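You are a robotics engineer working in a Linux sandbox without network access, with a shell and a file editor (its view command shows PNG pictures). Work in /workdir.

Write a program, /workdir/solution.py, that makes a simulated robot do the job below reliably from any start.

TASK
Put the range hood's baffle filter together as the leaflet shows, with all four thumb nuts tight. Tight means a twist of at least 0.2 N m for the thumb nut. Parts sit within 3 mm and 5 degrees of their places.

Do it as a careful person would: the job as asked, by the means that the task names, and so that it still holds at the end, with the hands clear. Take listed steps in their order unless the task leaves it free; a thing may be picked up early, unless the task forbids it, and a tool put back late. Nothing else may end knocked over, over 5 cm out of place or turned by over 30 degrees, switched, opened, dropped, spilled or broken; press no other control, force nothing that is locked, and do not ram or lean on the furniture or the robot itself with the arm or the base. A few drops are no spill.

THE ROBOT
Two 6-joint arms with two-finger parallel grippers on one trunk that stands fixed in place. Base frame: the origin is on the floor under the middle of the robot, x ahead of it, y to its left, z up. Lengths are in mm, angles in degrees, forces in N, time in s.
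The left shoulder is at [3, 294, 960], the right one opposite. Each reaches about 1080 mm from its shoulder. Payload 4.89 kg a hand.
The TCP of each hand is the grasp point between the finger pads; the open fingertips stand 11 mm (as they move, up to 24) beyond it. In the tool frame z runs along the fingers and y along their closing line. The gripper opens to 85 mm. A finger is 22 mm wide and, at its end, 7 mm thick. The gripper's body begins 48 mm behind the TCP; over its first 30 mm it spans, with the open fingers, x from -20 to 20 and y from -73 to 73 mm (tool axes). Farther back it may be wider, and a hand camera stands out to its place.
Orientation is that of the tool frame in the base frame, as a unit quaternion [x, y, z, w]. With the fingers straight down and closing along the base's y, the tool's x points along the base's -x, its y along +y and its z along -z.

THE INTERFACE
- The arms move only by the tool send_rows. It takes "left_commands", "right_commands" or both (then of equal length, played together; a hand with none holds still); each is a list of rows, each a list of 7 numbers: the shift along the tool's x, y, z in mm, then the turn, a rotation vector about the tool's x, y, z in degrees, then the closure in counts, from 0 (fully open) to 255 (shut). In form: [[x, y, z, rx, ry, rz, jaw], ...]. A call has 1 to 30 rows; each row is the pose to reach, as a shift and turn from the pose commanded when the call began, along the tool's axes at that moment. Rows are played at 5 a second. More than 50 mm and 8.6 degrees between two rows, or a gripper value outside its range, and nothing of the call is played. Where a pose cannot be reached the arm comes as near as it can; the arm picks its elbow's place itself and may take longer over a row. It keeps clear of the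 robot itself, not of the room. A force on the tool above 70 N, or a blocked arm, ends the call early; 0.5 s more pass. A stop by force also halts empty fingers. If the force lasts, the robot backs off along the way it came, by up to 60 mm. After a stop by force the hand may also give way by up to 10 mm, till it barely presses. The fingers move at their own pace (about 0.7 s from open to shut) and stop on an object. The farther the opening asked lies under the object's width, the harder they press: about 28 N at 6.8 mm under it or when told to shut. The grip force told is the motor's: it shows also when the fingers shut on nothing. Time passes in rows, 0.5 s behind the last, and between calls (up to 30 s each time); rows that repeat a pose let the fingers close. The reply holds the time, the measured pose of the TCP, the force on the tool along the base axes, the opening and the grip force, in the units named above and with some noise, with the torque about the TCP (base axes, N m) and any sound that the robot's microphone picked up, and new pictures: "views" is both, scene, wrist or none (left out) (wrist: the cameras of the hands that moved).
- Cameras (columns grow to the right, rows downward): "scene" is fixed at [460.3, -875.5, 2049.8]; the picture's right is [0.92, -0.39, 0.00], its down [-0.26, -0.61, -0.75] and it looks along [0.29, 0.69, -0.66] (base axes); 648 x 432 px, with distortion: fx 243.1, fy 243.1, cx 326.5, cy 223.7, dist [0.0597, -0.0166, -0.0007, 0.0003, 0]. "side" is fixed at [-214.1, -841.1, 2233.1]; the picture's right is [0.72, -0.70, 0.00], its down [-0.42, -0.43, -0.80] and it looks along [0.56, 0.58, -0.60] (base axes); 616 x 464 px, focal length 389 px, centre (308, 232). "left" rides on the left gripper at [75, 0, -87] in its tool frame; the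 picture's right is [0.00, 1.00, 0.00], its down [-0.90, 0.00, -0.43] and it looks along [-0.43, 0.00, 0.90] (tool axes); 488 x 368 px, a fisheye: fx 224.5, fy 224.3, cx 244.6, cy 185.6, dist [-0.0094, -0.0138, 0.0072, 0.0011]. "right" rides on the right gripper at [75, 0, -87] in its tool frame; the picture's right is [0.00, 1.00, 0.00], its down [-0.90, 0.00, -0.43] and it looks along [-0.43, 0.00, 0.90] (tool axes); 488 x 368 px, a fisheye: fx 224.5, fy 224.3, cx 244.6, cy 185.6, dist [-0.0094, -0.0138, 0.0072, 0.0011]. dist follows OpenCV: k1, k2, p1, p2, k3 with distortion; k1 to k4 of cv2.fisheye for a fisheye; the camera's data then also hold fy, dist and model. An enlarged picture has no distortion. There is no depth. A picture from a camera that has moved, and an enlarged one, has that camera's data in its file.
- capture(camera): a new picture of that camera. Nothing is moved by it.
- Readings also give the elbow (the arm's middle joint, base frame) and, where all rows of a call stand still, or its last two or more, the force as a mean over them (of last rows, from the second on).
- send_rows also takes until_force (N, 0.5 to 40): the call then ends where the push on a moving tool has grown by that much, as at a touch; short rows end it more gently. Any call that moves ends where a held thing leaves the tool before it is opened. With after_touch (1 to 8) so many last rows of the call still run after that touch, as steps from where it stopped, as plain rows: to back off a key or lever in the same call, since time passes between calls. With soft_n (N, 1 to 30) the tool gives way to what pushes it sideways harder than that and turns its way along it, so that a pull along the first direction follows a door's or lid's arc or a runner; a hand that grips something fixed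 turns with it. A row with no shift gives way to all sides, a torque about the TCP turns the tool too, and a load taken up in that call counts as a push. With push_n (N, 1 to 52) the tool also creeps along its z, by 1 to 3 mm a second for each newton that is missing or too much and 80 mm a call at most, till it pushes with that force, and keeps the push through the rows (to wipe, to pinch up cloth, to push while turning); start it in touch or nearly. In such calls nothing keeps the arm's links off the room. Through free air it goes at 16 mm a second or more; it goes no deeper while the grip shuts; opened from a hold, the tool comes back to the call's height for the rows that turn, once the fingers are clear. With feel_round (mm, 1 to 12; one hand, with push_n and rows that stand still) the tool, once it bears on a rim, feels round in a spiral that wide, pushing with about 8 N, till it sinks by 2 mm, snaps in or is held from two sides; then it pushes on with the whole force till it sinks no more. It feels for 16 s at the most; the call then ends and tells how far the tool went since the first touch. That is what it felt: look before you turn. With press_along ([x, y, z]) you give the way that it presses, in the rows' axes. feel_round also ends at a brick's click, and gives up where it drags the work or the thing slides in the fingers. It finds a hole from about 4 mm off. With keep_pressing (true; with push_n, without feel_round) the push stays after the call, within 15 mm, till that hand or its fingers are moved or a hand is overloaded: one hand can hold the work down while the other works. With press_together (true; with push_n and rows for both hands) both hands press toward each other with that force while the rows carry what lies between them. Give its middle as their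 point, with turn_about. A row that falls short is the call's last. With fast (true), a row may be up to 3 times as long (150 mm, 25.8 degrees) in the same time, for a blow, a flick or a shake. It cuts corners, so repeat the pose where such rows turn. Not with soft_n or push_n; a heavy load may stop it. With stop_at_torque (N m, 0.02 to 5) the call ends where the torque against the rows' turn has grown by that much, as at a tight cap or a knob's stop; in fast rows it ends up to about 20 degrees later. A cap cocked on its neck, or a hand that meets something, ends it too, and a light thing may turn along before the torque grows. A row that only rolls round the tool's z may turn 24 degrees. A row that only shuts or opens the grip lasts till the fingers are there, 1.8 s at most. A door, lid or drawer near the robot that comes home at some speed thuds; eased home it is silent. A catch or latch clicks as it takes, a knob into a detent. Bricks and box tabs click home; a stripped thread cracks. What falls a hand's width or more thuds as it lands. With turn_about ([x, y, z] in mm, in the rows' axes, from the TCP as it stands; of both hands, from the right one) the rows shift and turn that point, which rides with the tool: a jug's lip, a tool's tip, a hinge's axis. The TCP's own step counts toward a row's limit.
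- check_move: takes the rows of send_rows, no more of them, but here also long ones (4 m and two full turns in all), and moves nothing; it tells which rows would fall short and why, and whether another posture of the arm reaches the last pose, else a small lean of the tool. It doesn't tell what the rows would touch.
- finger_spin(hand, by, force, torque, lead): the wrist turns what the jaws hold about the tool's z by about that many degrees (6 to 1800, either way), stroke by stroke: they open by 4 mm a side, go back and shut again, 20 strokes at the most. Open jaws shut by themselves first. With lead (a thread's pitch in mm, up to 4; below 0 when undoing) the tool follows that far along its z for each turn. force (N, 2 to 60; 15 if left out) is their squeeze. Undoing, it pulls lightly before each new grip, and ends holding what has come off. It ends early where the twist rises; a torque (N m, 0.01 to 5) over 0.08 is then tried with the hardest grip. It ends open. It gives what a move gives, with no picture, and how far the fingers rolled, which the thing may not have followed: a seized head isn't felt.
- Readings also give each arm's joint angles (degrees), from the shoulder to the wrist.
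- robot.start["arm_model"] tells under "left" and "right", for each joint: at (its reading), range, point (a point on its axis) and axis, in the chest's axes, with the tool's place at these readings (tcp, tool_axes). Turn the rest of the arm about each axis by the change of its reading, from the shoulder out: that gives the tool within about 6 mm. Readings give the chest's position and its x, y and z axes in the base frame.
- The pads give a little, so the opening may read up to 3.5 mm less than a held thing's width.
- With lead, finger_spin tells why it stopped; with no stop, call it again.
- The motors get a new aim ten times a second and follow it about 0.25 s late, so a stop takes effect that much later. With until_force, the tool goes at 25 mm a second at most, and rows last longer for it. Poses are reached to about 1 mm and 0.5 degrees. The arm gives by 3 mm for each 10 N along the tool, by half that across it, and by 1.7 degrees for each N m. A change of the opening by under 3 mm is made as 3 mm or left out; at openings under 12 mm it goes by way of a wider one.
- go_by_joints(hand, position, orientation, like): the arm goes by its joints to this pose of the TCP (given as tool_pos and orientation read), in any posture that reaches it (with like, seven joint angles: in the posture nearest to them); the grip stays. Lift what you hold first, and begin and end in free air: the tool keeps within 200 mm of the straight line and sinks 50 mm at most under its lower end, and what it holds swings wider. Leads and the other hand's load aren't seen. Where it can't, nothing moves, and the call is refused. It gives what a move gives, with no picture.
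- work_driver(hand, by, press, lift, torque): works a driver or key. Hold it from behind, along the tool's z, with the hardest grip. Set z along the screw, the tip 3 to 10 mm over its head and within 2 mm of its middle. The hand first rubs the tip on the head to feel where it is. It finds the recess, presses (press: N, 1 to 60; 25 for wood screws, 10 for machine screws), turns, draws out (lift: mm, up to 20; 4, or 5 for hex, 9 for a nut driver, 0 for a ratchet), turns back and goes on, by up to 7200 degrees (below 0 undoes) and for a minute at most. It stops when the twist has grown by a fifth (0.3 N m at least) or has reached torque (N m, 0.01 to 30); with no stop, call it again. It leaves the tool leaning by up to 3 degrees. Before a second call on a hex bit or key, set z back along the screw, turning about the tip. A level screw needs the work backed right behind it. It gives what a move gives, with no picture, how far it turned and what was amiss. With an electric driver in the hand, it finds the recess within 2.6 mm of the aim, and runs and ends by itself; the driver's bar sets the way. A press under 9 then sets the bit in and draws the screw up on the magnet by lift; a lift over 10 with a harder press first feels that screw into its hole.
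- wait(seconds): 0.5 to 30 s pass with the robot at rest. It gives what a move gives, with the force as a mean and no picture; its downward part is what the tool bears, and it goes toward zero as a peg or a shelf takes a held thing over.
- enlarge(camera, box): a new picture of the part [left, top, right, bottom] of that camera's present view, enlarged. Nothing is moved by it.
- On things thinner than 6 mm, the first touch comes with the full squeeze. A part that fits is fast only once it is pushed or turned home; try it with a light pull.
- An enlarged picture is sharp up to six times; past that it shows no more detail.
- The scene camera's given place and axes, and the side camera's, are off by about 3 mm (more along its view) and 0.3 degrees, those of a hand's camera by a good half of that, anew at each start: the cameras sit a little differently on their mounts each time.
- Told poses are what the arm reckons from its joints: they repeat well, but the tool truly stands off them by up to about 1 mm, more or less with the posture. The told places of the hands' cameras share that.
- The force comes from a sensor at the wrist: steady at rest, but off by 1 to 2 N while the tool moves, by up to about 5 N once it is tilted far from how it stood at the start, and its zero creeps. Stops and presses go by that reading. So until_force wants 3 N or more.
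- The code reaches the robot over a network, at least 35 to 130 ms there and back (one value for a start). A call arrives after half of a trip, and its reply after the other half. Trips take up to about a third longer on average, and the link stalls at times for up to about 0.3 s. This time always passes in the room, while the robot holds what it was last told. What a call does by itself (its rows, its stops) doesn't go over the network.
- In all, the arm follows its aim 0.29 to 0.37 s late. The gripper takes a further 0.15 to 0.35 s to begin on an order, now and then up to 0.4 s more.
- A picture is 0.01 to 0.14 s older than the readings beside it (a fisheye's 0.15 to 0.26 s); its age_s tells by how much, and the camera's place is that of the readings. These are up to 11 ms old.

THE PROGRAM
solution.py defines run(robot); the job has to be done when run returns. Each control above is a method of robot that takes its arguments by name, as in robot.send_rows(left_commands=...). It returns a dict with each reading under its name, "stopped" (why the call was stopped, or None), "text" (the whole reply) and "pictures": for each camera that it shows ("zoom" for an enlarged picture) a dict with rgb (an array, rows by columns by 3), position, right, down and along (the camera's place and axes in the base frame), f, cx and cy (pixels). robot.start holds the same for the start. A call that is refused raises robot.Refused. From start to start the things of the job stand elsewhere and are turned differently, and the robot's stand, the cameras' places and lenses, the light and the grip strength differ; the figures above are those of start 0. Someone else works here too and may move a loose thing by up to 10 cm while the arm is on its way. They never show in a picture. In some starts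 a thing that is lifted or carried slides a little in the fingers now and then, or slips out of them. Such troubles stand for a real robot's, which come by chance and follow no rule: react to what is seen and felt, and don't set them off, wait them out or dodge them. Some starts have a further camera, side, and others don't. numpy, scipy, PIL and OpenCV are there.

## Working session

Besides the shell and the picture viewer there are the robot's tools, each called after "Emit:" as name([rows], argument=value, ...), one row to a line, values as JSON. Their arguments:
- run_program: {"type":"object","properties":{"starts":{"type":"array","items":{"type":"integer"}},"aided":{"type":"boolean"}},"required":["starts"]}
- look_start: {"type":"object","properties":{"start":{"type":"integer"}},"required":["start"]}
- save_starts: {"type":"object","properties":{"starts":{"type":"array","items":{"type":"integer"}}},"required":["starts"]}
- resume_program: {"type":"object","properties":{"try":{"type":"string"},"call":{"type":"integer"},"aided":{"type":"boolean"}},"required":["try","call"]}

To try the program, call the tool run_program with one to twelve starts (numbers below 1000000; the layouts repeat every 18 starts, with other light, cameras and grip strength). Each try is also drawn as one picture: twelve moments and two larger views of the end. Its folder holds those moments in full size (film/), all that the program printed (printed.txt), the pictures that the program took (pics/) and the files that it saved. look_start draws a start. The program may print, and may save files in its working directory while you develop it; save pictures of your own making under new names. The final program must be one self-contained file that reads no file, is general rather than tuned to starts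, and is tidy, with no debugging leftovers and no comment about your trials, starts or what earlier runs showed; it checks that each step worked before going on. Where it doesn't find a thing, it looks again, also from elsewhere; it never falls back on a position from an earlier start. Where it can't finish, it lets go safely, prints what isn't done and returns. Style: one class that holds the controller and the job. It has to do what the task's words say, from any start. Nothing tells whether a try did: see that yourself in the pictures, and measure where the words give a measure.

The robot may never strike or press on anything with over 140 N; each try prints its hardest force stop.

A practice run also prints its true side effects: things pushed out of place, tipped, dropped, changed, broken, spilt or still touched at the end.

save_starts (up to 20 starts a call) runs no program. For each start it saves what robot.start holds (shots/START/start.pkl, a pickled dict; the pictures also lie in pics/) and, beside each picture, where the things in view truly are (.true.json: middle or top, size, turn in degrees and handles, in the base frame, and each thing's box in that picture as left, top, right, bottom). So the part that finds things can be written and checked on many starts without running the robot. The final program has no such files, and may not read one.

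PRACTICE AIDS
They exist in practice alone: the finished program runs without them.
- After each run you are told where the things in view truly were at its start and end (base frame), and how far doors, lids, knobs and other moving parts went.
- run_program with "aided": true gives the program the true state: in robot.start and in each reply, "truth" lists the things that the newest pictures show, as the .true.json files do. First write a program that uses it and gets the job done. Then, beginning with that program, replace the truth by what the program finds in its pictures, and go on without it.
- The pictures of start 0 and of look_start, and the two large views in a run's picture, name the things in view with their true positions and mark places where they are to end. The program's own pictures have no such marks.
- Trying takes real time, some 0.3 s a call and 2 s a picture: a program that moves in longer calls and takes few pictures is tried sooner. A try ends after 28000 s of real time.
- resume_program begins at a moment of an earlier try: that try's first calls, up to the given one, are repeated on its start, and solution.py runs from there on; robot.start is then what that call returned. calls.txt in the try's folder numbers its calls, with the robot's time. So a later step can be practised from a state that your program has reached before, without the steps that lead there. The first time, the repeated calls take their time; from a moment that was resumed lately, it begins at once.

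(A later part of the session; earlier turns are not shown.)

```bash
cd /workdir && grep -n "view 4[0-9]\|view 5[0-9]" runs/037_start60/log.txt | head -30; awk '/view 44/,/view 61/' runs/037_start60/log.txt | cut -c1-200
```

```text
312: view 40
315: view 41
318: view 42
323: view 43
346: view 44
356: view 45
363: view 46
367: view 47
370: view 48
388: view 49
390: view 50
392: view 51
413: view 52
415: view 53
417: view 54
427: view 55
429: view 56
431: view 57
447: view 58
460: view 59
 view 44
 seen cover 0.97 0.65 0.65 [ 889.7 -324.4 741.04 -0.01 -0. 1.96]
 seen trough 0.97 0.49 0.48 [894.65 51.27 739.72 0.05 0.04 3.67]
 seen bar 0.94 0.58 0.74 [ 734.63 -149.93 739.54 0.03 -0.01 -85.9 ]
 seen cover 0.81 0.67 0.73 [ 722.2 -323.57 741.66 -0.02 -0. -1.78]
 seen cover 0.78 0.64 0.68 [ 940.95 -397.81 742.8 -0. -0.01 -16.35]
 seen nut 0.71 0.6 0.63 [ 819.64 -445.44 739.96 -0. -0. 0.03]
 frame 0.62 [-0.77 -0.27 -0.3 0.01 0.07 -0.01]
CHECKPOINT 3 clock 402.0
 move right [880.2 50.3 881.8 3.7 12. 0. ] miss [ 0.66 0.09 0.72 0.04 0.06 -0.02] F [0.3, -0.2, 1.2] T [0.02, 0.08, 0.0] w 85.3 0.0 None 407.1 
 view 45
 frame outline 0.67 0.33 [871.74 -67.49 739.55 0.03 0. 0.94]
 seen trough 0.98 0.54 0.66 [893.99 50.84 739.83 -0. 0.03 3.72]
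 seen trough 0.78 0.5 0.53 [1014.1 147.6 742.14 0.01 -0.04 -7.39]
pick trough seat [-23.2 0. 29.7 -0. 6. 0. ] 10.6 [893.99 50.84 740.04 0. 0. 3.72]
 move right [865.6 46.3 824.8 3.7 6. 0. ] miss [ 0.29 -0.21 -0.27 0.07 0.15 -0.07] F [0.7, 0.5, 0.7] T [-0.06, 0.1, -0.01] w 44.3 0.1 None 411.6 
 move right [869.1 48.3 791.8 3.7 6. 0. ] miss [ 0.9 -0.07 0.16 0.08 0.04 -0.07] F [0.7, 0.2, 0.9] T [-0.01, 0.11, 0.0] w 44.3 0.1 None 413.3 
 view 46
 under 0.65 0.67 [ 0.63 0.36 0.14 -0. -0.12 0.04]
 move right [870.8 49.3 769.8 3.7 6. 0. ] miss [-0.59 -0.27 0.02 0.08 0.04 -0.07] F [0.5, 0.3, 0.9] T [-0.02, 0.08, 0.01] w 44.3 0.0 None 415.0 
 move right [871. 49.3 769.8 3.7 6. -0. ] miss [-0.32 -0.18 -0.1 0.05 0.14 -0.05] F [0.4, -0.3, 0.4] T [0.04, 0.07, 0.01] w 35.9 43.7 None 417.3 
 view 47
 under 0.63 0.7 [ 1.19 -0.11 0.14 0.01 -0.02 0.05]
 move right [865.9 46.2 833.9 3.8 5.9 -0. ] miss [-0.18 0.08 0.42 0.03 0.1 -0.03] F [0.5, 0.6, -0.3] T [-0.08, 0.09, -0.02] w 35.9 43.8 None 419.5 
 view 48
 slid 0.5 0.2 [-0.44 -0.34 0.69] believed [[0.9978, -0.0658, 0.0, 889.9842], [0.0658, 0.9978, -0.0, 48.0061], [-0.0, 0.0, 1.0, 803.6418]]
 move right [847.4 -90.1 833.2 0.9 6. 0.1] miss [-0. 0. 0. -0. 0. -0.] F [0.5, 0.6, 0.7] T [-0.07, 0.09, -0.01] w 27.9 0.0 None 424.1 
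NOTE DROP
 move right [847.4 -90.1 833.2 0.9 6. 0.1] miss [-0. 0. 0. -0. 0. -0.] F [0.3, 0.6, 0.4] T [-0.08, 0.06, -0.01] w 39.9 0.0 None 426.0 
 move right [847.4 -90.1 865.2 0.9 6. 0.1] miss [ 0.24 0. 0.38 -0. 0. -0. ] F [0.6, 0.0, 0.2] T [0.0, 0.1, -0.01] w 39.9 0.0 None 427.5 
 move right [843.3 -89.6 830. 0.7 12. 0. ] miss [-0.15 0.22 -0.68 0.19 -0.06 0.08] F [0.7, 0.4, 0.8] T [-0.06, 0.12, -0.01] w 0.0 36.4 None 429.4 
 move right [843.3 -89.6 780.8 0.7 12. 0. ] miss [-2.12 0.32 -8.03 0.19 0.07 0.08] F [1.0, 0.7, 1.5] T [-0.09, 0.12, -0.02] w 0.0 35.1 stopped in row 10 (right hand): TOUCH 432.2 
feel 16.3
 move right [843.3 -89.6 830. 0.7 12. 0. ] miss [ 0.52 -0.57 -0.01 0.19 -0.06 0.08] F [0.9, -0.1, -0.1] T [0.02, 0.12, -0.01] w 0.0 36.1 None 433.3 
 move right [901.3 -88.9 830. 0.7 12. 0. ] miss [ 0.15 -0.06 -0.24 -0.03 -0.06 0.1 ] F [0.7, 0.3, 1.0] T [-0.04, 0.13, -0.02] w 0.0 36.6 None 434.6 
 move right [901.3 -88.9 780.8 0.7 12. 0. ] miss [ 0.16 -0.06 0.27 -0.03 -0.17 0.1 ] F [0.8, 0.2, 1.7] T [-0.03, 0.17, 0.0] w 0.0 35.0 None 437.3 
 move right [901.3 -88.9 762.8 0.7 12. 0. ] miss [ -3.66 -0.06 -17.21 -0.03 -0.17 0.1 ] F [1.1, 0.3, 1.8] T [-0.03, 0.13, -0.01] w 0.0 35.3 stopped in row 5 (right hand): TOUCH 439.0 
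feel 7.6
 move right [901.3 -88.9 830. 0.7 12. 0. ] miss [-0.2 0.04 0.55 -0.2 0.41 -0.34] F [0.8, 0.2, 0.2] T [-0.03, 0.12, -0.01] w 0.0 36.0 None 440.1 
NOTE recover
 move right [901.4 -88.9 865. 0.8 11.9 0. ] miss [ 0.19 0.03 0. -0.14 0.28 -0.24] F [0.7, 0.4, 0.3] T [-0.06, 0.12, -0.01] w 0.0 35.7 None 441.1 
 move right [879.5 -69.9 910. 95. 0. 0. ] miss [-0.14 -0.11 0.24 -0.08 -0.08 0.06] F [0.5, 0.3, 0.0] T [-0.01, 0.07, -0.01] w 85.3 0.0 None 446.1 
 view 49
 move right [857.8 -50. 910. -0. 0. 0. ] miss [ 0.35 -0.28 0.24 0.11 -0.23 -0.11] F [0.5, -0.1, 0.1] T [0.03, 0.07, 0.0] w 85.3 0.0 None 450.8 
 view 50
 move right [865. -37. 910. -95. 0. 0.] miss [-0.12 0.06 0.34 -0.15 0.17 -0.06] F [0.8, 0.2, 0.3] T [-0.02, 0.12, 0.0] w 85.3 0.1 None 455.5 
 view 51
 frame 0.62 [ 0.46 -0.17 -0.09 -0.06 -0.12 0.04]
 seen cover 0.98 0.64 0.64 [ 890.32 -324.43 741.21 -0.02 0. 1.76]
 seen bar 0.97 0.61 0.76 [ 734.98 -150.11 739.61 0.03 -0.02 -85.78]
 seen cover 0.71 0.62 0.64 [ 941.49 -397.09 743.29 -0.02 -0.01 -16.59]
 seen cover 0.7 0.63 0.7 [ 722.56 -321.85 742.71 -0.03 -0. -2.21]
 fallen [867.33 -91.07 755.85 -3.45 7.24 1.95] [0.25, 0.22, 0.13] trough 0.25
TRUTH [871.0, -90.0, 763.0] -89.0 8 err 2.8
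NOTE t8 e2 th
retrieve trough trough [870.9 -89.2 784.5 1.9 -7.2 -3.5] [-0. 0. 28.9 -0. 0. 0. ] 54.0 0.0
 move right [863.5 -91.8 849.2 1.9 -7.2 -3.5] miss [ 0.27 0.11 -0.4 -0.02 0.05 0. ] F [0.7, 0.4, 0.3] T [-0.04, 0.08, -0.01] w 54.0 0.1 None 483.1 
 move right [870.9 -89.2 784.5 1.9 -7.2 -3.5] miss [-0.39 0.01 0.02 -0.02 0.05 0. ] F [0.3, 0.3, 0.7] T [-0.02, 0.02, 0.01] w 54.0 0.0 None 488.4 
 move right [871. -89.2 784.4 1.9 -7.3 -3.5] miss [-0.34 0.18 -0.31 -0.01 -0.08 0. ] F [0.6, 0.3, 0.3] T [-0.02, 0.08, 0.01] w 36.3 44.3 None 490.9 
 move right [861.9 -92.9 865. 1.9 -7.2 -3.4] miss [-0.21 0.01 -0.09 -0.01 -0.06 0. ] F [0.4, 0.1, -0.5] T [0.01, 0.06, 0.0] w 36.3 44.4 None 495.1 
spot 7.8 [813.55 52.6 740.04 0. 0. -0. ]
 move right [813.6 52.6 832.9 -0. 0. 0. ] miss [ 0.55 0.6 -0.06 0.23 0. 0.11] F [0.6, 0.3, 0.6] T [-0.02, 0.08, 0.01] w 36.3 44.2 None 498.1 
 move right [813.6 52.6 756.9 -0. 0. 0. ] miss [ -0.55 0. -12.86 0. -0.34 0.23] F [-0.2, 0.2, 1.8] T [-0.11, -0.07, -0.04] w 36.3 43.8 stopped in row 25 (right hand): TOUCH 503.6 
 move right [814.1 52.6 769.8 -0.2 0.3 0. ] miss [ 0.7 -0.2 0.1 -0.23 0.34 0. ] F [0.7, 0.3, 0.6] T [-0.02, 0.11, 0.01] w 46.0 0.1 None 505.4 
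 move right [813.8 52.5 799.8 -0.2 0.2 0.1] miss [ 0.47 -0.11 0.67 -0.16 0.24 0. ] F [1.0, 0.2, 0.2] T [-0.02, 0.14, 0.0] w 46.0 0.0 None 506.9 
 move right [813.6 52.5 865. -0.2 0.2 0.1] miss [ 0.23 0.02 0.64 -0.11 0.17 0. ] F [0.4, 0.1, 0.1] T [0.0, 0.06, 0.01] w 46.0 0.0 None 508.0 
 move right [806.7 70.1 910. -80. 0. 0. ] miss [-0.14 0.24 -0.56 0.09 -0.07 -0.23] F [0.7, 0.0, 0.7] T [0.01, 0.09, 0.01] w 85.3 0.1 None 512.9 
 view 52
 move right [794.8 45.8 910. 20. 0. 0. ] miss [ 0.04 0.06 -0.06 0.23 0.04 -0.28] F [0.4, 0.4, 1.0] T [-0.03, 0.07, 0.01] w 85.3 0.0 None 518.6 
 view 53
 move right [817. 32.9 910. 100. 0. 0. ] miss [ 0.02 -0.07 0.14 0. 0. 0.02] F [0.3, 0.8, 0.9] T [-0.1, 0.04, 0.01] w 85.3 0.2 None 523.5 
 view 54
 frame 0.63 [ 0.45 -0.25 -0.11 -0.1 -0.11 -0.01]
 seen trough 0.99 0.53 0.6 [814.76 51.81 740.99 0.03 -0.01 0.13]
 seen bar 0.92 0.69 0.58 [ 735.68 -149.97 739.25 -0. -0.01 -85.83]
 seen cover 0.74 0.61 0.62 [ 889.83 -322.47 742.09 -0.01 0. 1.95]
 seen trough 0.74 0.56 0.6 [1016.6 149.41 739.87 0.02 -0.02 -7.09]
 fallen [815.08 50.23 740.83 -5.01 0.17 0.34] [0.39, 0.31, 0.12] trough 0.39
TRUTH [815.0, 52.0, 747.0] -90.0 0 err 1.7
NOTE t0 e1 th
 move right [864.9 -75.5 970. 90. 0. 0. ] miss [-0.13 -0.22 -0.06 -0.24 -0.08 0.16] F [0.8, 0.3, 0.5] T [-0.03, 0.12, 0.0] w 85.3 0.1 None 548.2 
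 view 55
 move right [852.6 -49.1 970. -10. 0. 0. ] miss [-0.23 -0.27 0.14 -0.1 0.12 -0.24] F [0.6, 0.5, 0.4] T [-0.06, 0.07, 0.0] w 85.3 0.1 None 554.0 
 view 56
 move right [ 850.5 -44.9 970. -100. 0. 0. ] miss [ 0.29 -0.06 -0.26 0.16 -0.01 -0.18] F [0.5, 0.1, 0.4] T [0.01, 0.08, 0.01] w 85.3 0.1 None 558.7 
 view 57
 frame 0.66 [-0.37 -0.08 -0.21 -0.06 -0.06 -0.02]
 seen trough 1.0 0.5 0.57 [814.68 51.02 741.22 0.01 0.01 0.01]
 seen cover 0.99 0.66 0.69 [ 722.89 -325.27 740.38 -0.07 -0.01 -1.63]
 seen cover 0.98 0.65 0.66 [ 890.3 -324.39 741.64 -0.02 0. 1.93]
 seen bar 0.98 0.63 0.68 [ 735.13 -150.44 739.33 -0.01 -0.02 -85.7 ]
 seen cover 0.98 0.55 0.61 [ 718.01 -383.58 740.77 -0.08 -0.02 4.87]
 seen trough 0.87 0.57 0.53 [1014.91 147.42 742.56 0.02 -0.02 -7.63]
 seen cover 0.85 0.63 0.67 [ 942.59 -399.35 741.98 -0.03 0. -16.57]
 seen nut 0.67 0.62 0.58 [ 701.02 -448.6 739.47 0. 0. 0. ]
 seen nut 0.44 0.65 0.64 [ 820.1 -447.1 739.32 -0. 0. 0.03]
 seen nut 0.43 0.56 0.52 [ 606.99 -354.14 739.91 0. 0. -0. ]
 fallen [765.64 -51.91 741.51 -7.46 0.11 -88.07] [0.19, 0.17, 0.15] trough 0.19
TRUTH [1017.0, 149.0, 747.0] 83.0 0 err 99
NOTE t0 e99 None
 move right [ 780. -480. 1000. -0. 5. 0.] miss [-0.4 0.2 -1.17 0.34 -0.04 -0.01] F [0.4, 0.8, 1.2] T [-0.1, 0.08, -0.01] w 85.3 0.0 None 594.0 
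 view 58
 seen cover 0.99 0.67 0.68 [ 721.3 -326.06 739.99 0.01 0. -1.3 ]
 seen cover 0.99 0.66 0.65 [ 716.66 -385.3 739.31 -0. 0. 4.96]
 seen cover 0.99 0.69 0.62 [ 939.98 -401.66 742.39 -0. -0.01 -16.27]
 seen nut 0.92 0.65 0.56 [ 628.8 -527.1 740.62 -0. 0. -0.04]
 seen nut 0.9 0.74 0.79 [ 699.31 -448.39 739.24 0. 0. 0.05]
 seen cover 0.86 0.69 0.77 [ 887.78 -326.2 741.75 -0. -0.01 2.07]
 seen nut 0.83 0.62 0.44 [ 818.73 -446.25 739.02 0. -0. 0.05]
 seen bar 0.75 0.69 0.66 [ 734.35 -149.43 738.71 0.04 -0.03 -86.02]
 seen nut 0.53 0.68 0.59 [ 605.09 -354.18 738.86 -0.01 -0. 0.04]
 seen nut 0.45 0.22 0.09 [ 780.82 -673. 739.51 -0. 0. 0.04]
 seen nut 0.4 0.4 0.28 [ 879.01 -668.13 738.25 0.01 0.01 0.11]
 move right [ 900. -480. 960. -0. 15. 0.] miss [ 0.04 0.7 -0.63 -0.11 -0.06 0.01] F [0.8, 0.2, 1.3] T [-0.03, 0.16, -0.02] w 85.3 0.0 None 599.9 
 view 59
 frame outline 0.63 0.2 [1043.2 -749.7 739.63 -0.05 0. 1.2 ]
 seen cover 0.99 0.68 0.65 [ 941.1 -401.23 741.41 -0. -0. -16.37]
 seen cover 0.99 0.68 0.71 [ 888.64 -325.63 741.17 0. -0.01 2.11]
 seen nut 0.95 0.73 0.78 [ 818.64 -446.09 740.74 0.01 -0. -0.02]
 seen nut 0.58 0.29 0.06 [ 788.22 -673.27 739.23 -0. -0. -0. ]
 seen nut 0.47 0.28 0.16 [ 882.51 -666.56 738.41 0.01 0. 0.08]
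 move right [ 780. -180. 1000. -0. 5. 0.] miss [-0.39 -0.1 0.13 0.22 -0.04 -0.24] F [0.8, 0.3, 1.1] T [-0.02, 0.12, 0.0] w 85.3 0.1 None 606.6 
 view 60
 seen cover 0.99 0.74 0.71 [ 722.47 -326.11 739.32 -0.01 -0. -1.48]
 seen cover 0.99 0.66 0.64 [ 717.73 -385.28 739.77 -0.04 -0. 4.73]
 seen trough 0.99 0.55 0.6 [814.49 50.4 740.45 0.04 0.01 0.24]
 seen bar 0.98 0.62 0.74 [ 622.83 -135.82 739.35 0.04 0. -87.58]
 seen bar 0.98 0.69 0.78 [ 735.04 -150.42 739.86 0.04 -0. -85.9 ]
 seen cover 0.92 0.69 0.64 [ 888.95 -324.65 741.93 -0. -0.01 2. ]
 seen cover 0.85 0.66 0.64 [ 940.92 -399.65 742.44 0. -0.03 -16.21]
 seen nut 0.83 0.72 0.73 [ 700.37 -448.73 739.16 0. -0. 0.04]
 seen nut 0.82 0.65 0.6 [ 820.13 -447.11 738.81 0. 0. 0.06]
 seen nut 0.79 0.65 0.64 [ 629.55 -527.28 739.25 0. -0. 0.03]
 seen trough 0.77 0.62 0.63 [1014.76 146.56 742.08 0.05 0.01 -7.61]
 seen nut 0.7 0.7 0.65 [ 605.94 -354.94 738.75 0. -0. 0.09]
 move right [730. 100. 980. 10. 8. 0.] miss [-0.65 0.09 -0.11 -0.09 0.05 0.23] F [0.2, 0.4, 1.1] T [-0.05, 0.05, -0.01] w 85.3 0.0 None 613.5 
 view 61
```

```bash
cd /workdir && sed -n 265,440p job.py
```

```text
    def forget(self, *parts):
        self.loose = [part for part in self.loose if not any(part is gone for gone in parts)]

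    def identify(self, view, outline, taken):
        """The part that an outline belongs to, if any."""
        score, kind, x, y, yaw = outline
        shape, guess = "cover" if kind == "channel" else kind, level(x, y, self.table, yaw)
        if any(overlap(footprint(shape, guess), other) > 0.3 for other in taken):
            return None
        found = fit_lengthwise(view, shape, guess)
        if kind == "channel":
            holes = shows_holes(view, found["pose"])
            if holes is None:
                return None
            kind = "cover" if holes else "trough"
            found = found if holes else fit_lengthwise(view, kind, self.on_table(found["pose"]))
        log('  seen', kind, round(score, 2), round(found['quality'], 2), round(found['ends'], 2), show(found['pose']), fits=[found])  #DEV
        if found["quality"] < 0.3:
            return None
        return {"kind": kind, "pose": self.on_table(found["pose"]), "score": score, "view": view}

    def map_table(self, view):
        """Mark the table as bare where the picture shows wood or one of the filter's own parts."""
        flat = top_view(view, self.table)
        column, row = map_cells(flat["points"][flat["seen"] & (flat["foreign"] < 0.3) & ~flat["gaudy"]]).T
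        self.bare[row, column] = 1
        for part in self.loose:
            cv2.fillConvexPoly(self.bare, map_cells(footprint(part["kind"], part["pose"], 8)), 1)
        if self.frame is not None:
            cv2.fillConvexPoly(self.bare, map_cells(footprint("frame", self.frame, 12)), 1)

    def survey(self, lookouts, until=lambda: False):
        """Look over the table from these places, or until what is sought has been found."""
        for where in lookouts:
            if until():
                return
            self.take_stock(self.look_from(where))

    def over_frame(self, turn=0.0, height=140.0):
        return downward(self.frame[0, 3] - 20, self.frame[1, 3], self.table + height, yaw_of(self.frame) + turn)

    def find_frame(self):
        """Measure the frame from above; if it is not where it was, first look for it all over the table."""
        for lookout in [None, *LOOKOUTS, *MORE_LOOKOUTS]:
            known = self.frame
            if lookout is not None:
                self.take_stock(self.look_from(lookout))
            if lookout is None or self.frame is not known:
                view = self.look_from(self.over_frame())
                self.take_stock(view)
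                if self.follow_frame(view, reach=10):
                    return
        raise Unfinished("the frame was not found again")

    # ------------------------------------------------------------ getting ready

    def prepare(self):
        """Find everything, feel the table's height and learn how the right hand's camera sits."""
        self.survey(LOOKOUTS)
        self.survey(MORE_LOOKOUTS, until=lambda: self.frame is not None)
        if self.frame is None:
            raise Unfinished("the frame was not found")
        outlines = [footprint(part["kind"], part["pose"]) for part in self.known(*SHAPES)]
        self.work_area = cv2.convexHull(np.vstack([footprint("frame", self.frame), *outlines]))
        if not any(self.feel_table() and self.calibrate() for _ in range(4)):
            raise Unfinished("the frame could not be measured")

    def feel_table(self):
        """Touch the table through the empty frame."""
        self.take_stock(self.look_from(self.over_frame()))
        excess = self.feel(apply(self.frame, (-10, -40, 0)))
        if abs(excess) > 7:
            return False
        self.table += excess
        for where in [self.frame] + [part["pose"] for part in self.loose]:
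            where[2, 3] = self.table
        return True

    def calibrate(self):
        """Find the camera mount with which views of the frame, from different sides, agree."""
        views = [self.look_from(self.over_frame(turn, height)) for turn, height in ((-70, 140), (70, 110), (0, 140), (0, 70))]
        state = np.zeros(9)

        def unpack(values):
            return moved(self.frame, (*values[:2], 0, 0, 0, values[2])), moved(np.eye(4), values[3:])

        def misses(values):
            frame, mount = unpack(values)
            across = [np.sum((project({**view, "camera": view["told"] @ mount}, apply(frame, found["points"])) - found["pixels"])
                             * found["normal"], 1) * np.sqrt(found["weight"]) for view, found in zip(views, fits)]
            return np.concatenate([*across, values[3:] / (2, 2, 2, 0.2, 0.2, 0.2)])

        for reach, sink in ((7, 4), (2, 1), (0.5, 0.3)):
            frame, mount = unpack(state)
            fits = [fit_lying({**view, "camera": view["told"] @ mount}, "frame", frame, reach, sink=sink) for view in views]
            if min(found["quality"] for found in fits) < 0.3:
                return False
            state = least_squares(misses, state, loss="soft_l1", x_scale="jac", max_nfev=20).x
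            log('calib', state.round(2), [round(found['quality'], 2) for found in fits], [step_between(frame, found['pose']).round(2)[[0, 1, 2, 5]] for found in fits])  #DEV
        if max(apart(found["pose"], frame) for found in fits) > 0.8:
            return False
        self.frame, self.mount["right"] = unpack(state)
        return True

    # ------------------------------------------------------------ choosing grips and places

    def height_maps(self, without=None):
        """How high things stand on the table, grown sideways by a tight and by a wide margin."""
        clutter = cv2.morphologyEx(1 - self.bare, cv2.MORPH_OPEN, np.ones((5, 5), np.uint8))
        heights = clutter.astype(np.float32) * CLUTTER_HEIGHT
        tops = [apply(where, [(low[0], low[1], high[2]), (high[0], low[1], high[2]), high, (low[0], high[1], high[2])])
                for kind, where in self.solids(without) for low, high in SHAPES[kind]["boxes"]]
        for top in sorted(tops, key=lambda corners: corners[:, 2].max()):
            cv2.fillConvexPoly(heights, map_cells(top), float(top[:, 2].max() - self.table))
        return [cv2.dilate(heights, cv2.getStructuringElement(cv2.MORPH_ELLIPSE, (size, size))) for size in (3, 13)]

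    def crowding(self, maps, points):
        """A cost for how far these points reach into things on the table, or come close to them."""
        column, row = map_cells(points).T
        tight, wide = (np.clip(heights[row, column] - np.maximum(points[:, 2] - self.table, 0), 0, None) for heights in maps)
        return 10 * np.sum(np.minimum(tight / 5, 1)) + 0.3 * np.sum(np.minimum(wide / 5, 1))

    def hindrance(self, maps, tool, opening):
        """A cost for things in the hand's way with the tool there, and for each time that this grip has failed."""
        failures = sum(np.linalg.norm(step_between(tool, failed)) < 8 for failed in self.failed_grips)
        return 25 * failures + self.crowding(maps, apply(tool, hand_points(opening)))

    def ways_to_pick(self, part, seat):
        """Grips that take a part straight to its seat, or that take a nut to a nearer place."""
        kind = part["kind"]
        grips = [(0, pitch) for pitch in range(0, 37, 3)] if kind == "nut" else seating_grips(kind)
        for turn, (offset, pitch) in itertools.product(like_turns(kind), grips):
            grip = grip_on(kind, offset, pitch)
            tool = part["pose"] @ level(0, 0, 0, turn) @ grip
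            direct = (offset, pitch) in seating_grips(kind) and seats_with(self.frame, seat, grip)
            if reaches("right", tool) and (direct or kind == "nut"):
                swing = abs(yaw_of(tool) - yaw_of(self.frame @ seat))
                yield {"action": "seat" if direct else "lift nearer", "hand": "right", "tool": tool, "grip": grip,
                       "opening": width_of(kind) + 8, "cost": DETOUR * (not direct) + pitch + 0.2 * offset + 0.05 * swing}

    def ways_to_slide(self, part):
        """Places for the shut fingertips on a long part, to slide it over the table."""
        kind, half = part["kind"], SHAPES[part["kind"]]["size"][0] / 2 - 9
        for hand, along, yaw, pitch in itertools.product(ARM_BASE, np.linspace(-half, half, 7), range(-45, 76, 15), (10, 20, 30, 36, 42)):
            tool = pressing_on(apply(part["pose"], (along, 0, TOP[kind])), yaw, pitch)
            if reaches(hand, tool, 0.99) and clears_counter(hand, tool):
                yield {"action": "slide nearer", "hand": hand, "tool": tool, "grip": np.linalg.inv(part["pose"]) @ tool, "opening": 0,
                       "cost": DETOUR * (1 if hand == "right" else 3) + pitch + 0.2 * abs(along) + 0.05 * abs(yaw - 20)}

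    def plan_for(self, part, seat):
        """The best way to deal with a part, if there is any."""
        maps = self.height_maps(without=part)
        plans = [*self.ways_to_pick(part, seat), *(() if part["kind"] == "nut" else self.ways_to_slide(part))]
        for plan in plans:
            plan["cost"] += self.hindrance(maps, plan["tool"], plan["opening"])
            plan.update(part=part, kind=part["kind"], shape=part["kind"])
        return min(plans, key=lambda plan: plan["cost"], default=None)

    def plan_next(self, kind, seat):
        """The best plan for any loose part of a kind; looks over the table again if there is none."""
        def plans():
            return [plan for plan in (self.plan_for(part, seat) for part in self.known(kind)) if plan]

        choice = plans()
        if not choice:
            self.survey(sorted(LOOKOUTS + MORE_LOOKOUTS, key=lambda where: apart(where, self.aim["right"])), until=plans)
            choice = plans()
        if not choice:
            raise Unfinished(f"no {kind} was found within reach")
        return min(choice, key=lambda plan: plan["cost"] + 0.03 * apart(plan["tool"], self.frame))

    def free_spot(self, plan, here):
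        """A clear place near here from which a part can go straight to the frame. A sliding part needs a clear way there."""
        hand, kind, sliding = plan["hand"], plan["kind"], plan["action"] == "slide nearer"
        maps, half = self.height_maps(without=plan["part"]), SHAPES[kind]["size"] * (0.5, 0.5, 0)
        tools, room = laying(kind, plan["shape"], plan["grip"])[::4], 0 if sliding else width_of(plan["shape"]) + 14
```

```bash
cd /workdir && sed -n 440,612p job.py
```

```text
        tools, room = laying(kind, plan["shape"], plan["grip"])[::4], 0 if sliding else width_of(plan["shape"]) + 14
        if plan["shape"] == "upturned nut":
            tools += quarter_turns()[0]
        moving = np.vstack([box_points([(-half, half)], (24, 4, 1)), *(apply(tool, hand_points(room)) for tool in tools)])
        gripping = apply(plain_grip(kind), hand_points(width_of(kind) + 14))
        (left, top), (right, bottom) = self.work_area.min((0, 1)), self.work_area.max((0, 1))
        yaws = (yaw_of(here),) if sliding else (0, 30, -30, 85, -85)
        best, least = plan["part"]["pose"], np.inf
        for x, y, yaw in itertools.product(np.arange(left, right, 16), np.arange(top, bottom, 16), yaws):
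            spot = level(x, y, self.table, yaw)
            cost = 0.05 * apart(spot, here) + 0.05 * abs(yaw - yaw_of(here))
            if cost >= least or self.on_frame(kind, spot) or not reaches("right", spot @ plain_grip(kind), 0.965):
                continue
            inside = all(cv2.pointPolygonTest(self.work_area, corner.tolist(), True) > -10 for corner in footprint(kind, spot))
            if inside and all(reaches(hand, spot @ tool, 0.985) and clears_counter(hand, spot @ tool) for tool in tools):
                passed = [here + share * (spot - here) for share in np.linspace(0.1, 1, 10)] if sliding else [spot]
                cost += 3 * (self.crowding(maps, apply(spot, gripping)) + max(self.crowding(maps, apply(at, moving)) for at in passed))
                if cost < least:
                    best, least = spot, cost
        log('spot', round(least, 1), show(best))  #DEV
        return best

    # ------------------------------------------------------------ taking and moving parts

    def holds(self, kind):
        return -5 < self.width() - width_of(kind) < 3

    def held_at(self, plan):
        """Where the right hand has the part."""
        return self.tool() @ np.linalg.inv(plan["grip"])

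    def close_in(self, plan, seat):
        """Look at the planned part from close above. Gives the plan made anew from that picture, if the part is still there."""
        old = plan["part"]
        x, y, _, yaw, pitch, _ = stance_of(plan["tool"])
        pitch = min(pitch, 24)
        view = self.look_from(level(x, y, self.table, yaw) @ downward(-pitch, 0, HOVER + 1.4 * pitch, 0, pitch), plan["hand"])
        self.forget(old)
        self.take_stock(view)
        for part in self.loose:
            if part["view"] is view and part["kind"] == old["kind"] and apart(part["pose"], old["pose"]) < 40:
                part["score"] = max(part["score"], old["score"])
                return self.plan_for(part, seat)
        seen = lying_at(view, old["kind"], old["pose"])  # close beside other things, a part has no outline of its own
        return None if seen is None else self.plan_for(self.remember(old["kind"], seen), seat)

    def slide_nearer(self, plan):
        """Press on the part with shut fingers and draw it to a free spot."""
        hand, tool, part = plan["hand"], plan["tool"], plan["part"]
        spot = self.free_spot(plan, part["pose"])
        log('slide', hand, plan['kind'], stance_of(tool).round(1), round(plan['cost'], 1), show(part['pose']))  #DEV
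        if self.travel(drawn_in(hand, raised(tool, CARRY)), hand, opening=0, hold=3):
            self.lower(raised(tool, 18), hand=hand)
            if 1 < self.lower(raised(tool, -5), hand=hand, pace=2, force=5) < 20:
                end = pose(spot[:3, 3] - part["pose"][:3, 3]) @ self.aim[hand]
                self.move(end, hand=hand, pace=8, push_n=6, press_along=[float(share) for share in -end[2, :3]])
                part["pose"] = self.on_table(self.tool(hand) @ np.linalg.inv(plan["grip"]))
        self.failed_grips.append(tool)
        self.rise(HOVER, hand)

    def grasp(self, plan):
        """Close the fingers on the part, and measure how they have it. Gives its pose as the camera sees it, or None."""
        kind, tool = plan["kind"], plan["tool"]
        lying = tool @ np.linalg.inv(plan["grip"])
        if not (self.travel(drawn_in("right", raised(tool, 55)), opening=plan["opening"])
                and self.move(drawn_in("right", raised(tool, 22)), pace=15, hold=2, views="wrist")
                and lying_at(self.view(), kind, lying) is not None and self.lower(tool) < 2.5):
            return None
        self.set_jaws(width_of(kind) - SQUEEZE, views="wrist")
        seen = lying_at(self.view(), kind, lying) if self.holds(kind) else None
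        if seen is not None:
            plan["grip"] = np.linalg.inv(level(*seen[:2, 3], self.table, yaw_of(seen))) @ self.tool()
        return seen

    def pick(self, plan):
        """Take the part and lift it. Tells whether the hand holds it."""
        kind = plan["kind"]
        log('pick', plan['kind'], plan['action'], stance_of(plan['grip']).round(1), round(plan['cost'], 1), show(plan['part']['pose']))  #DEV
        seen = self.grasp(plan)
        if seen is None:
            log('NOTE', 'nograsp')  #DEV
            self.failed_grips.append(plan["tool"])
            self.set_jaws(plan["opening"])
            self.rise(HOVER)
            if sum(apart(failed, plan["tool"]) < 30 for failed in self.failed_grips) > 2:
                self.forget(plan["part"])
                self.recover(plan, plan["part"]["pose"])
            return False
        self.forget(plan["part"])
        self.carried, seen_in_hand = plan, np.linalg.inv(self.tool()) @ seen
        self.rise(CARRY + plan["grip"][2, 3], pace=15, hold=2, views="wrist")
        if self.holds(kind):
            self.allow_for_slide(plan, self.tool() @ seen_in_hand)
            return True
        self.recover(plan, self.held_at(plan))
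        return False

    def allow_for_slide(self, plan, expected):
        """Correct the grip if the lifted part has slid between the pads; this shows best against the bare table."""
        found = fit(self.view(), plan["kind"], expected, (2, 0, 7, 0, 0, 0), (5, 0.5, 5, 0.1, 0.1, 0.3))
        slide = step_between(expected, found["pose"])[:3]
        log('  slid', round(found['quality'], 2), round(found['ends'], 2), slide.round(2), 'believed', self.held_at(plan)[:3].round(4).tolist(), fits=[found])  #DEV
        if found["quality"] > 0.4 and np.linalg.norm(slide) > 1.8:
            plan["grip"] = pose(-slide) @ plan["grip"]

    def lay_down(self, plan):
        """Lay the held part on a free spot of the table. Gives that spot; None if the part was lost on the way."""
        first, *others = laying(plan["kind"], plan["shape"], plan["grip"])
        for _ in range(3):
            spot = self.free_spot(plan, self.on_table(self.held_at(plan)))
            self.travel(drawn_in("right", raised(spot @ first, CARRY)), pace=30)
            if not self.holds(plan["shape"]):
                return None
            excess = self.lower(raised(spot @ first, 30), raised(spot @ first, -12), pace=3, force=5) - 12
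            if excess < 10:
                break
            cv2.fillConvexPoly(self.bare, map_cells(footprint(plan["kind"], spot)), 0)
        if others:
            self.move(*(raised(spot @ tool, excess) for tool in others), pace=6, until_force=20)
        self.carried = None
        self.set_jaws(width_of(plan["shape"]) + 10)
        self.move(drawn_in("right", moved(self.aim["right"], (0, 0, -30, 0, 0, 0))), pace=10)
        self.rise(HOVER)
        return spot

    def put_down(self, plan):
        spot = self.lay_down(plan)
        if spot is None:
            self.recover(plan, self.held_at(plan))
        else:
            self.remember(plan["kind"], spot)

    # ------------------------------------------------------------ getting a fallen part back

    def recover(self, plan, where):
        """Find a part that came down there or a little way back, and see to it that it lies on the table, right way up."""
        log('NOTE', 'recover')  #DEV
        print(f"A {plan['kind']} is not where it should be; looking for it.")
        kind, origin, self.carried = plan["kind"], plan["part"]["pose"], None
        landing = where = pose(where[:3, 3] + (origin - where)[:3, 3] * 40 / max(apart(origin, where), 40))
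        wanted, sound = len(self.known(kind)) + 1, list(self.loose)
        self.rise(HOVER)

        def strays():
            return [part for part in self.loose if part["kind"] in POSTURES[kind]
                    and all(apart(part["pose"], old["pose"]) > 6 for old in sound)]

        for radius, turns in SEARCHES:
            views = [self.look_from(level(*where[:2, 3], self.table, turn) @ downward(-20, 0, 60 + radius)) for turn in turns]
            self.follow_frame(views[1], reach=8)
            self.take_stock(views[1])
            hints = [part["pose"] for part in strays() if part["score"] > SURE]
            self.forget(*strays())
            shape, fallen = find_fallen(views, kind, where[:3, 3], radius, self.table + self.height_maps()[1], self.solids())
            if fallen is None:
                if not hints and radius > SEARCHES[0][0]:
                    self.survey(LOOKOUTS + MORE_LOOKOUTS, until=lambda: any(part["score"] > SURE for part in strays()))
                    hints = [part["pose"] for part in strays() if part["score"] > SURE]
                where = min(hints, key=lambda hint: apart(hint, landing), default=landing)
                continue
            found = "cover" if shape == "cover" and any(shows_holes(view, fallen) for view in views) else kind
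            flat = fallen[2, 3] < self.table + 3
            if shape != found or not flat or self.on_frame(found, fallen):
                where = self.retrieve(found, shape, self.on_table(fallen) if flat else fallen)
                continue
            sound.append(self.remember(found, fallen))
            if len(self.known(kind)) >= wanted:
                return
            where = landing
        raise Unfinished(f"a {kind} that slipped from the fingers was not got back")

    def ways_to_retrieve(self, kind, shape, where):
        """Grips on a part in this shape and pose. Held by its end, one that is upside down can be turned over."""
```

```bash
cd /workdir && awk '/CHECKPOINT 10/,/view 123/' runs/037_start37/log.txt | grep -v "  seen" | cut -c1-200; grep -n "^def reaches" -A22 core.py; grep -n "^def drawn_in" -A14 core.py; grep -n "^def stance_of" -A12 core.py;  grep -n "^def downward" -A8 core.py; ls runs/037_start37
```

```text
CHECKPOINT 10 clock 1024.2
 move right [ 603.3 -143.4 864.5 87.8 0. 0. ] miss [ 0.02 -0.01 -0.26 0. 0.16 -0.12] F [-0.2, -0.2, -1.8] T [0.03, -0.05, 0.0] w 85.1 0.0 None 1031.2 
 view 113
 seen bar 0.98 0.7 0.79 [605.65 -97.99 740.88 0.02 -0.01 87.7 ]
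 seen nut 0.79 0.62 0.56 [ 648.55 -295.42 740.45 -0.01 -0. -0.03]
pick bar seat [-46. 0. 25.7 -0. 0. 0. ] 9.3 [605.65 -97.99 739.54 0. 0. 87.7 ]
 move right [ 603.8 -144. 820.3 87.7 0. 0. ] miss [ 0.25 -0.11 0.59 -0.08 0.24 -0.2 ] F [0.1, -0.5, -0.6] T [0.08, -0.01, 0.03] w 24.3 0.0 None 1035.2 
 move right [ 603.8 -144. 787.3 87.7 0. 0. ] miss [ 0.25 -0.11 0.49 0.24 -0.09 -0.2 ] F [-0.4, -0.3, -0.8] T [0.06, -0.04, 0.0] w 24.3 0.0 None 1036.9 
 view 114
 under 0.67 0.74 [-0.63 0.21 -0.01 0. -0. 0.01]
 move right [ 603.8 -144. 765.3 87.7 0. 0. ] miss [ 0.15 -0. 0.39 0.24 -0.09 -0.2 ] F [-0.3, 0.3, -1.5] T [-0.03, -0.06, 0.01] w 24.3 0.0 None 1038.6 
 move right [ 603.8 -144. 765.2 87.8 0. -0.1] miss [ 0.1 -0. 0.37 0.17 -0.06 -0.14] F [0.0, 0.2, -1.4] T [0.03, -0.02, 0.02] w 16.0 14.5 None 1040.3 
 view 115
 under 0.63 0.75 [-0.46 0.51 -0.03 0. -0.02 0. ]
 move right [ 603.8 -144. 828.8 87.8 0. -0.1] miss [ 0.17 -0.11 -0.4 0.04 0.04 -0.1 ] F [0.0, 0.2, -1.6] T [-0.07, -0.01, -0.02] w 16.0 15.1 None 1042.5 
 view 116
 slid 0.76 0.83 [ 0.03 -0.13 -2.12] believed [[0.0402, -0.9992, 0.0014, 605.188], [0.9992, 0.0402, 0.0014, -98.5661], [-0.0014, 0.0014, 1.0, 803.8766]]
 move right [ 877.2 -245.4 830.5 89.1 0.3 0. ] miss [ 0. -0. 0. -0. 0. -0.] F [-0.4, 0.3, -1.2] T [-0.05, -0.07, 0.0] w 7.2 0.0 None 1047.8 
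NOTE DROP
 move right [ 877.2 -245.4 830.5 89.1 0.3 0. ] miss [ 0. -0. 0. -0. 0. -0.] F [-0.7, 0.0, -1.5] T [-0.01, -0.11, 0.0] w 20.1 0.0 None 1049.5 
 move right [ 877.2 -245.4 862.5 89.1 0.3 0. ] miss [ 0.21 0.3 0.4 0.08 0.08 -0. ] F [-0.4, -0.3, -1.6] T [0.04, -0.06, -0.02] w 20.1 0.0 None 1051.0 
 move right [ 882.1 -279.6 829.5 -1.1 12. 0. ] miss [-0.05 0.22 -0.09 0.24 -0.06 0.14] F [-0.1, -0.2, -0.9] T [0.03, -0.08, 0.01] w 0.0 17.0 None 1056.5 
 move right [ 882.1 -279.6 809.5 -1.1 12. 0. ] miss [ 0.18 0.51 0.47 0.24 -0.06 0.14] F [-0.5, 0.3, -1.8] T [-0.03, -0.14, 0.0] w 0.0 17.1 None 1058.2 
 move right [ 882.1 -279.6 791.5 -1.1 12. 0. ] miss [-0.61 -0.08 -0.79 0.24 -0.06 0.14] F [-0.1, -0.1, 1.0] T [0.0, -0.07, 0.0] w 0.0 11.9 None 1062.5 
feel -9.1
 move right [ 882.1 -279.6 829.5 -1.1 12. 0. ] miss [-0.05 -0.28 0.93 0.24 -0.06 0.14] F [0.6, 0.3, -1.6] T [-0.05, 0.02, -0.02] w 0.0 17.1 None 1063.4 
 move right [ 885.2 -119.6 829.5 -1.1 12. 0. ] miss [-0.36 -0.65 -0.43 0.09 -0.06 -0.19] F [0.0, -0.5, -1.8] T [0.05, -0.1, 0.02] w 0.0 16.7 None 1066.2 
 move right [ 885.2 -119.6 809.5 -1.1 12. 0. ] miss [ 0.53 -0.37 -0.62 -0.02 -0.17 -0.18] F [0.2, 0.0, -2.0] T [0.01, -0.06, 0.02] w 0.0 16.2 None 1067.9 
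 move right [ 885.2 -119.6 791.5 -1.1 12. 0. ] miss [ 0.08 -0.06 -0.83 -0.02 -0.17 -0.18] F [0.3, 0.3, 1.1] T [-0.04, -0.03, 0.0] w 0.0 12.2 None 1072.4 
feel -9.2
 move right [ 885.2 -119.6 829.5 -1.1 12. 0. ] miss [ 0.28 0.14 1.06 0.03 -0.06 0.28] F [0.4, 0.4, -1.5] T [-0.04, -0.02, -0.01] w 0.0 17.0 None 1073.3 
NOTE recover
 move right [ 885.1 -119.6 864.5 -1.2 12. 0. ] miss [ 0.05 -0.1 0.54 0.02 -0.04 0.19] F [0.2, 0.5, -1.6] T [-0.06, -0.01, -0.03] w 0.0 16.8 None 1074.2 
 move right [ 841.8 -205.5 909.5 95. 0. 0. ] miss [ 0.33 -0.23 -0.06 -0.16 -0.01 0.06] F [-0.3, -0.3, -0.9] T [0.05, -0.05, -0.02] w 85.1 0.0 None 1080.0 
 view 117
 move right [ 820.1 -185.6 909.5 -0. 0. 0. ] miss [-0.6 0.17 -0.06 -0. -0.11 -0.11] F [-0.2, -0.4, -0.7] T [0.07, -0.04, -0.01] w 85.1 0.1 None 1084.9 
 view 118
 move right [ 841.8 -165.6 909.5 -95. 0. 0. ] miss [-0.17 -0.22 -0.46 0.24 -0.09 -0.06] F [0.0, -0.2, -0.8] T [0.04, -0.02, -0.01] w 85.1 0.0 None 1089.8 
 view 119
 frame 0.59 [-0.71 0.14 -0.04 -0. -0.04 -0.09]
 seen nut 0.91 0.7 0.65 [ 649.39 -295.27 739.88 0. -0. -0.02]
 fallen [ 863.58 -194.68 769.41 33.32 -0.12 88.7 ] [0.27, 0.24] bar 0.27
TRUTH [866.0, -195.0, 775.0] 89.0 29 err 1.8
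NOTE t29 e1 br
 move right [ 860.1 -175. 909.5 -80. 0. 0. ] miss [ 0.1 -0.09 -0.46 -0.01 0.16 -0.14] F [-0.4, 0.3, -1.4] T [-0.04, -0.05, -0.01] w 85.1 0.1 None 1107.0 
 view 120
 move right [ 844.8 -201.5 909.5 20. 0. 0. ] miss [ 0.28 -0.51 0.34 -0. 0. -0.04] F [0.2, 0.1, -1.1] T [0.0, 0.01, -0.01] w 85.1 0.1 None 1112.7 
 view 121
 move right [ 867.1 -214.4 909.5 100. 0. 0. ] miss [ 0.08 -0.34 0.04 -0.16 -0.01 0.18] F [-1.2, -0.2, -1.0] T [0.02, -0.17, 0.0] w 85.1 0.0 None 1117.2 
 view 122
 frame 0.64 [-0.08 -0.03 -0.2 -0.01 -0.01 0.01]
 seen nut 0.82 0.65 0.67 [1047.64 -470.42 738.94 -0. -0. 0.01]
 fallen [ 863.06 -194.79 770.21 35.57 0.01 88.49] [0.27, 0.22] bar 0.27
TRUTH [866.0, -195.0, 775.0] 89.0 29 err 1.2
NOTE t29 e1 br
 move right [ 863.1 -214.8 969.5 90. 0. 0. ] miss [-0.29 -0.14 -0.16 0.16 0. -0.16] F [0.0, 0.7, -1.3] T [-0.07, 0.0, -0.02] w 85.1 0.0 None 1135.2 
 view 123
108:def reaches(hand, tool, stretch=0.987):
109-    """Whether the arm gets the tool there within that share of its length, and with its wrist's roll well in range."""
110-    forearm_end, heading = arm_posture(hand, tool)
111-    return np.linalg.norm(forearm_end) <= stretch * ARM_LENGTH and abs(wrapped(yaw_of(tool) - heading)) < 125
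112-
113-
114-def clears_counter(hand, tool):
115-    """Whether the forearm keeps away from the kitchen counter, and the things on it, beyond the table's left end."""
116-    return ARM_BASE[hand][1] + arm_posture(hand, tool)[0][1] < FOREARM_LEFT_LIMIT
117-
118-
119-def drawn_in(hand, tool):
120-    """The tool pose, drawn toward the arm's base as far as it takes to be reached."""
121-    way = (ARM_BASE[hand] - tool[:3, 3]) * (1, 1, 0)
122-    nearer = (pose(way / np.linalg.norm(way) * distance) @ tool for distance in range(0, 300, 2))
123-    return next((where for where in nearer if reaches(hand, where)), tool)
124-
125-
126-def jaw_counts(opening):
127-    return round(3 * (WIDE_OPEN - opening))
128-
129-
130-def fingertip(opening):
119:def drawn_in(hand, tool):
120-    """The tool pose, drawn toward the arm's base as far as it takes to be reached."""
121-    way = (ARM_BASE[hand] - tool[:3, 3]) * (1, 1, 0)
122-    nearer = (pose(way / np.linalg.norm(way) * distance) @ tool for distance in range(0, 300, 2))
123-    return next((where for where in nearer if reaches(hand, where)), tool)
124-
125-
126-def jaw_counts(opening):
127-    return round(3 * (WIDE_OPEN - opening))
128-
129-
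130-def fingertip(opening):
131-    """How far the fingertips stand beyond the TCP at this opening."""
132-    return np.interp(opening, [0, 25, 36, 48, 58, 72, 85], [24.2, 23.8, 22.9, 21.2, 19.2, 15.5, 11.0])
133-
84:def stance_of(tool):
85-    """The six numbers from which downward() makes this tool pose."""
86-    return np.r_[tool[:3, 3], yaw_of(tool), np.degrees([np.arctan2(-tool[2, 0], -tool[2, 2]), np.arcsin(tool[2, 1])])]
87-
88-
89-# ---------------------------------------------------------------- the robot
90-
91-ARM_BASE = {"left": np.array([60.0, 420.0, 960.0]), "right": np.array([60.0, -420.0, 960.0])}
92-ARM_LENGTH, ARM_OFFSET, WRIST_LINK, WRIST_TO_TCP = 817.0, 134.0, 100.0, 242.0
93-FOREARM_LEFT_LIMIT = 200.0
94-WIDE_OPEN = 85.0
95-RIB_SETBACK = 6.5  # the fingers are thin for this far from their tips; behind that each has a rib on its back
96-
79:def downward(x, y, z, yaw=0.0, pitch=0.0, bank=0.0):
80-    """A tool pose with the fingers down. At yaw 0 the camera is on the robot's side; pitch swings the tips away from it."""
81-    return level(x, y, z, yaw) @ pose(turn=rotation([bank, 0, 0]) @ rotation([0, 180 - pitch, 0]))
82-
83-
84-def stance_of(tool):
85-    """The six numbers from which downward() makes this tool pose."""
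86-    return np.r_[tool[:3, 3], yaw_of(tool), np.degrees([np.arctan2(-tool[2, 0], -tool[2, 2]), np.arcsin(tool[2, 1])])]
87-
calls.txt
case015.pkl
case018.pkl
case033.pkl
case036.pkl
case059.pkl
case066.pkl
case117.pkl
case120.pkl
case123.pkl
case126.pkl
case129.pkl
case132.pkl
case135.pkl
case138.pkl
case141.pkl
case144.pkl
film
film.png
fits.pkl
log.txt
pics
printed.txt
solution.py
views
```

```bash
cd /workdir && cat build.py devhooks.py x12.py; grep -n "1024\.\|CHECK" runs/037_start37/calls.txt | head; ls *.pkl; cat runs/037_start37/printed.txt | tail -20
```

```text
import sys,re
mode=sys.argv[1] if len(sys.argv)>1 else 'dev'
core,job=open('/workdir/core.py').read()+'\n'+open('/workdir/fall.py').read(),open('/workdir/job.py').read()
if mode=='final':
    src=core+'\n\n'+job
    src=''.join(l for l in src.splitlines(True) if '#DEV' not in l)
    src=re.sub(r',\n\s*\}\n','}\n',src) if False else src
else:
    hooks=open('/workdir/devhooks.py').read()
    if len(sys.argv)>2 and sys.argv[2]!='-': hooks=hooks.replace('RESUME = None',f'RESUME = {sys.argv[2]!r}')
    src=core+'\n\n'+hooks+'\n\n'+job.replace('        self.prepare()\n        for kind, seat in STEPS:','        restore(self) or self.prepare()\n        for kind, seat in STEPS[len(self.seated):]:')
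    if len(sys.argv)>3: src+='\n\n'+open(sys.argv[3]).read()
open('/workdir/solution.py','w').write(src)
compile(src,'solution.py','exec')
import pickle, os, re
np.set_printoptions(suppress=True, linewidth=250)
_D = {'n': 0, 'fits': {}, 'job': None}
RESUME = None
def show(w): return np.round(np.r_[w[:3,3],step_between(level(0,0,0,yaw_of(w)),w)[3:5],yaw_of(w)],2)
def sounds(reply):
    return [l for l in reply['text'].split('\n') if re.search('sound|heard|microphone|short|leant|touch(ed|es) ', l, re.I)] or ''
def log(*a, fits=None):
    with open('log.txt', 'a') as f: print(re.sub(r' +',' ',re.sub(r'np.float\d+\(([^)]*)\)',r'\1',' '.join(map(str,a)))).replace('the force on the tool changed by as much as was asked; the commanded pose now lies on the row\'s line, as far along as the tool got','TOUCH'), file=f)
    if fits:
        with open('fits.pkl', 'ab') as f: pickle.dump((_D['n'], a[0], fits), f)
def keep_view(job, view, picture):
    _D['n'] += 1
    os.makedirs('views', exist_ok=True)
    pickle.dump({**view, 'rgb': np.asarray(picture['rgb']), 'truth': job.reply.get('truth'), 'frame': job.frame, 'seated': list(job.seated), 'table': job.table}, open(f"views/{_D['n']:03d}.pkl", 'wb'))
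    log(' view', _D['n'])
def checkpoint(job):
    state = {k: v for k, v in job.__dict__.items() if k not in ('robot', 'reply')}
    state['loose'] = [{**p, 'view': None} for p in job.loose]
    pickle.dump(state, open(f"state{len(job.seated)}.pkl", 'wb'))
    log('CHECKPOINT', len(job.seated), 'clock', job.reply['clock'], [(p['kind'], *p['pose'][:2,3].round().astype(int).tolist(), round(float(p['score']),2)) for p in job.loose])
def restore(job):
    if RESUME is None: return False
    job.__dict__.update(pickle.load(open(RESUME, 'rb')))
    return True
NAMES={'trough':'trough','cover':'cover','bar':'clamp bar','nut':'nut'}
class Drop(FilterAssembly):
    rng=None; drops={}
    def line_up(self, plan, seat, height):
        if self.rng is None: self.rng=np.random.default_rng(int(abs(self.frame[0,3]*1000))%100000)
        n=len(self.seated)
        if height==CARRY and self.drops.get(n,0)<1 and (n>12 or n<11 and self.rng.random()<0.55):
            self.drops[n]=1
            target=raised(self.frame@seat,height-seat[2,3])@plan['grip']
            a,b=stance_of(self.aim['right']),stance_of(target)
            count=int(np.ceil(max(np.linalg.norm((b-a)[:3])/30,np.linalg.norm((b-a)[3:])/6)))
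            k=int(self.rng.integers(max(1,count//3),count+3))
            w=width_of(plan['kind'])
            rows=[[*map(float,step_between(self.aim['right'],downward(*(a+(b-a)*min(1,(i+1)/count))))),jaw_counts(w-8 if i<k else w+6)] for i in range(k+2)]
            self.reply=self.robot.send_rows(right_commands=rows[:30]); self.aim['right']=self.tool()
            self.set_jaws(w-8)
            log('NOTE','DROP')
            return False
        return super().line_up(plan,seat,height)
    def __init__(self,robot):
        super().__init__(robot)
        global find_fallen
        self.ff=find_fallen; find_fallen=self.find_fallen
    def find_fallen(self,views,kind,middle,radius,ground,solids):
        where=pose(middle)
        first=_D['n']-2
        T=[t for t in self.reply.get('truth') or [] if NAMES[kind] in t['name']]
        known=[w for k,w in self.fitted(self.frame) if k==kind]+[p['pose'] for p in self.loose if p['kind']==kind]
        t=max(T,key=lambda t:min([np.linalg.norm(np.array(t['centre'])-w[:3,3]-(0,0,7)) for w in known]+[300]),default=None)
        pickle.dump({'views':[first,first+1,first+2],'kind':kind,'where':where,'radius':radius,'truth':t,'heights':self.height_maps()[1].astype(np.uint8),'table':self.table,'frame':self.frame,'seated':list(self.seated),'loose':[(p['kind'],p['pose']) for p in self.loose]},open(f'case{first:03d}.pkl','wb'))
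        shape,found=self.ff(views,kind,middle,radius,ground,solids)
        err=99 if found is None or t is None else np.linalg.norm(apply(found,(0,0,SHAPES[shape]['size'][2]/2))-t['centre'])
        log('TRUTH',t and t['centre'],t and t['yaw'],t and t['tilt'],'err',round(err,1))
        log('NOTE','t%s'%(t and t['tilt']),'e%d'%err,shape and shape[0]+shape[-1])
        return shape,found
def checkpoint(job): log('CHECKPOINT', len(job.seated), 'clock', job.reply['clock'])
def run(robot): Drop(robot).run()
318:318 1024.2 s send_rows
s13_4.pkl
s6_11.pkl
st030.pkl
t7.pkl
t7b.pkl
A trough is not where it should be; looking for it.
A trough is not where it should be; looking for it.
A trough is not where it should be; looking for it.
A trough is not where it should be; looking for it.
A bar is not where it should be; looking for it.
Stopped: a bar that slipped from the fingers was not got back
Not done: 1 x bar, 4 x nut still to be fitted.
```

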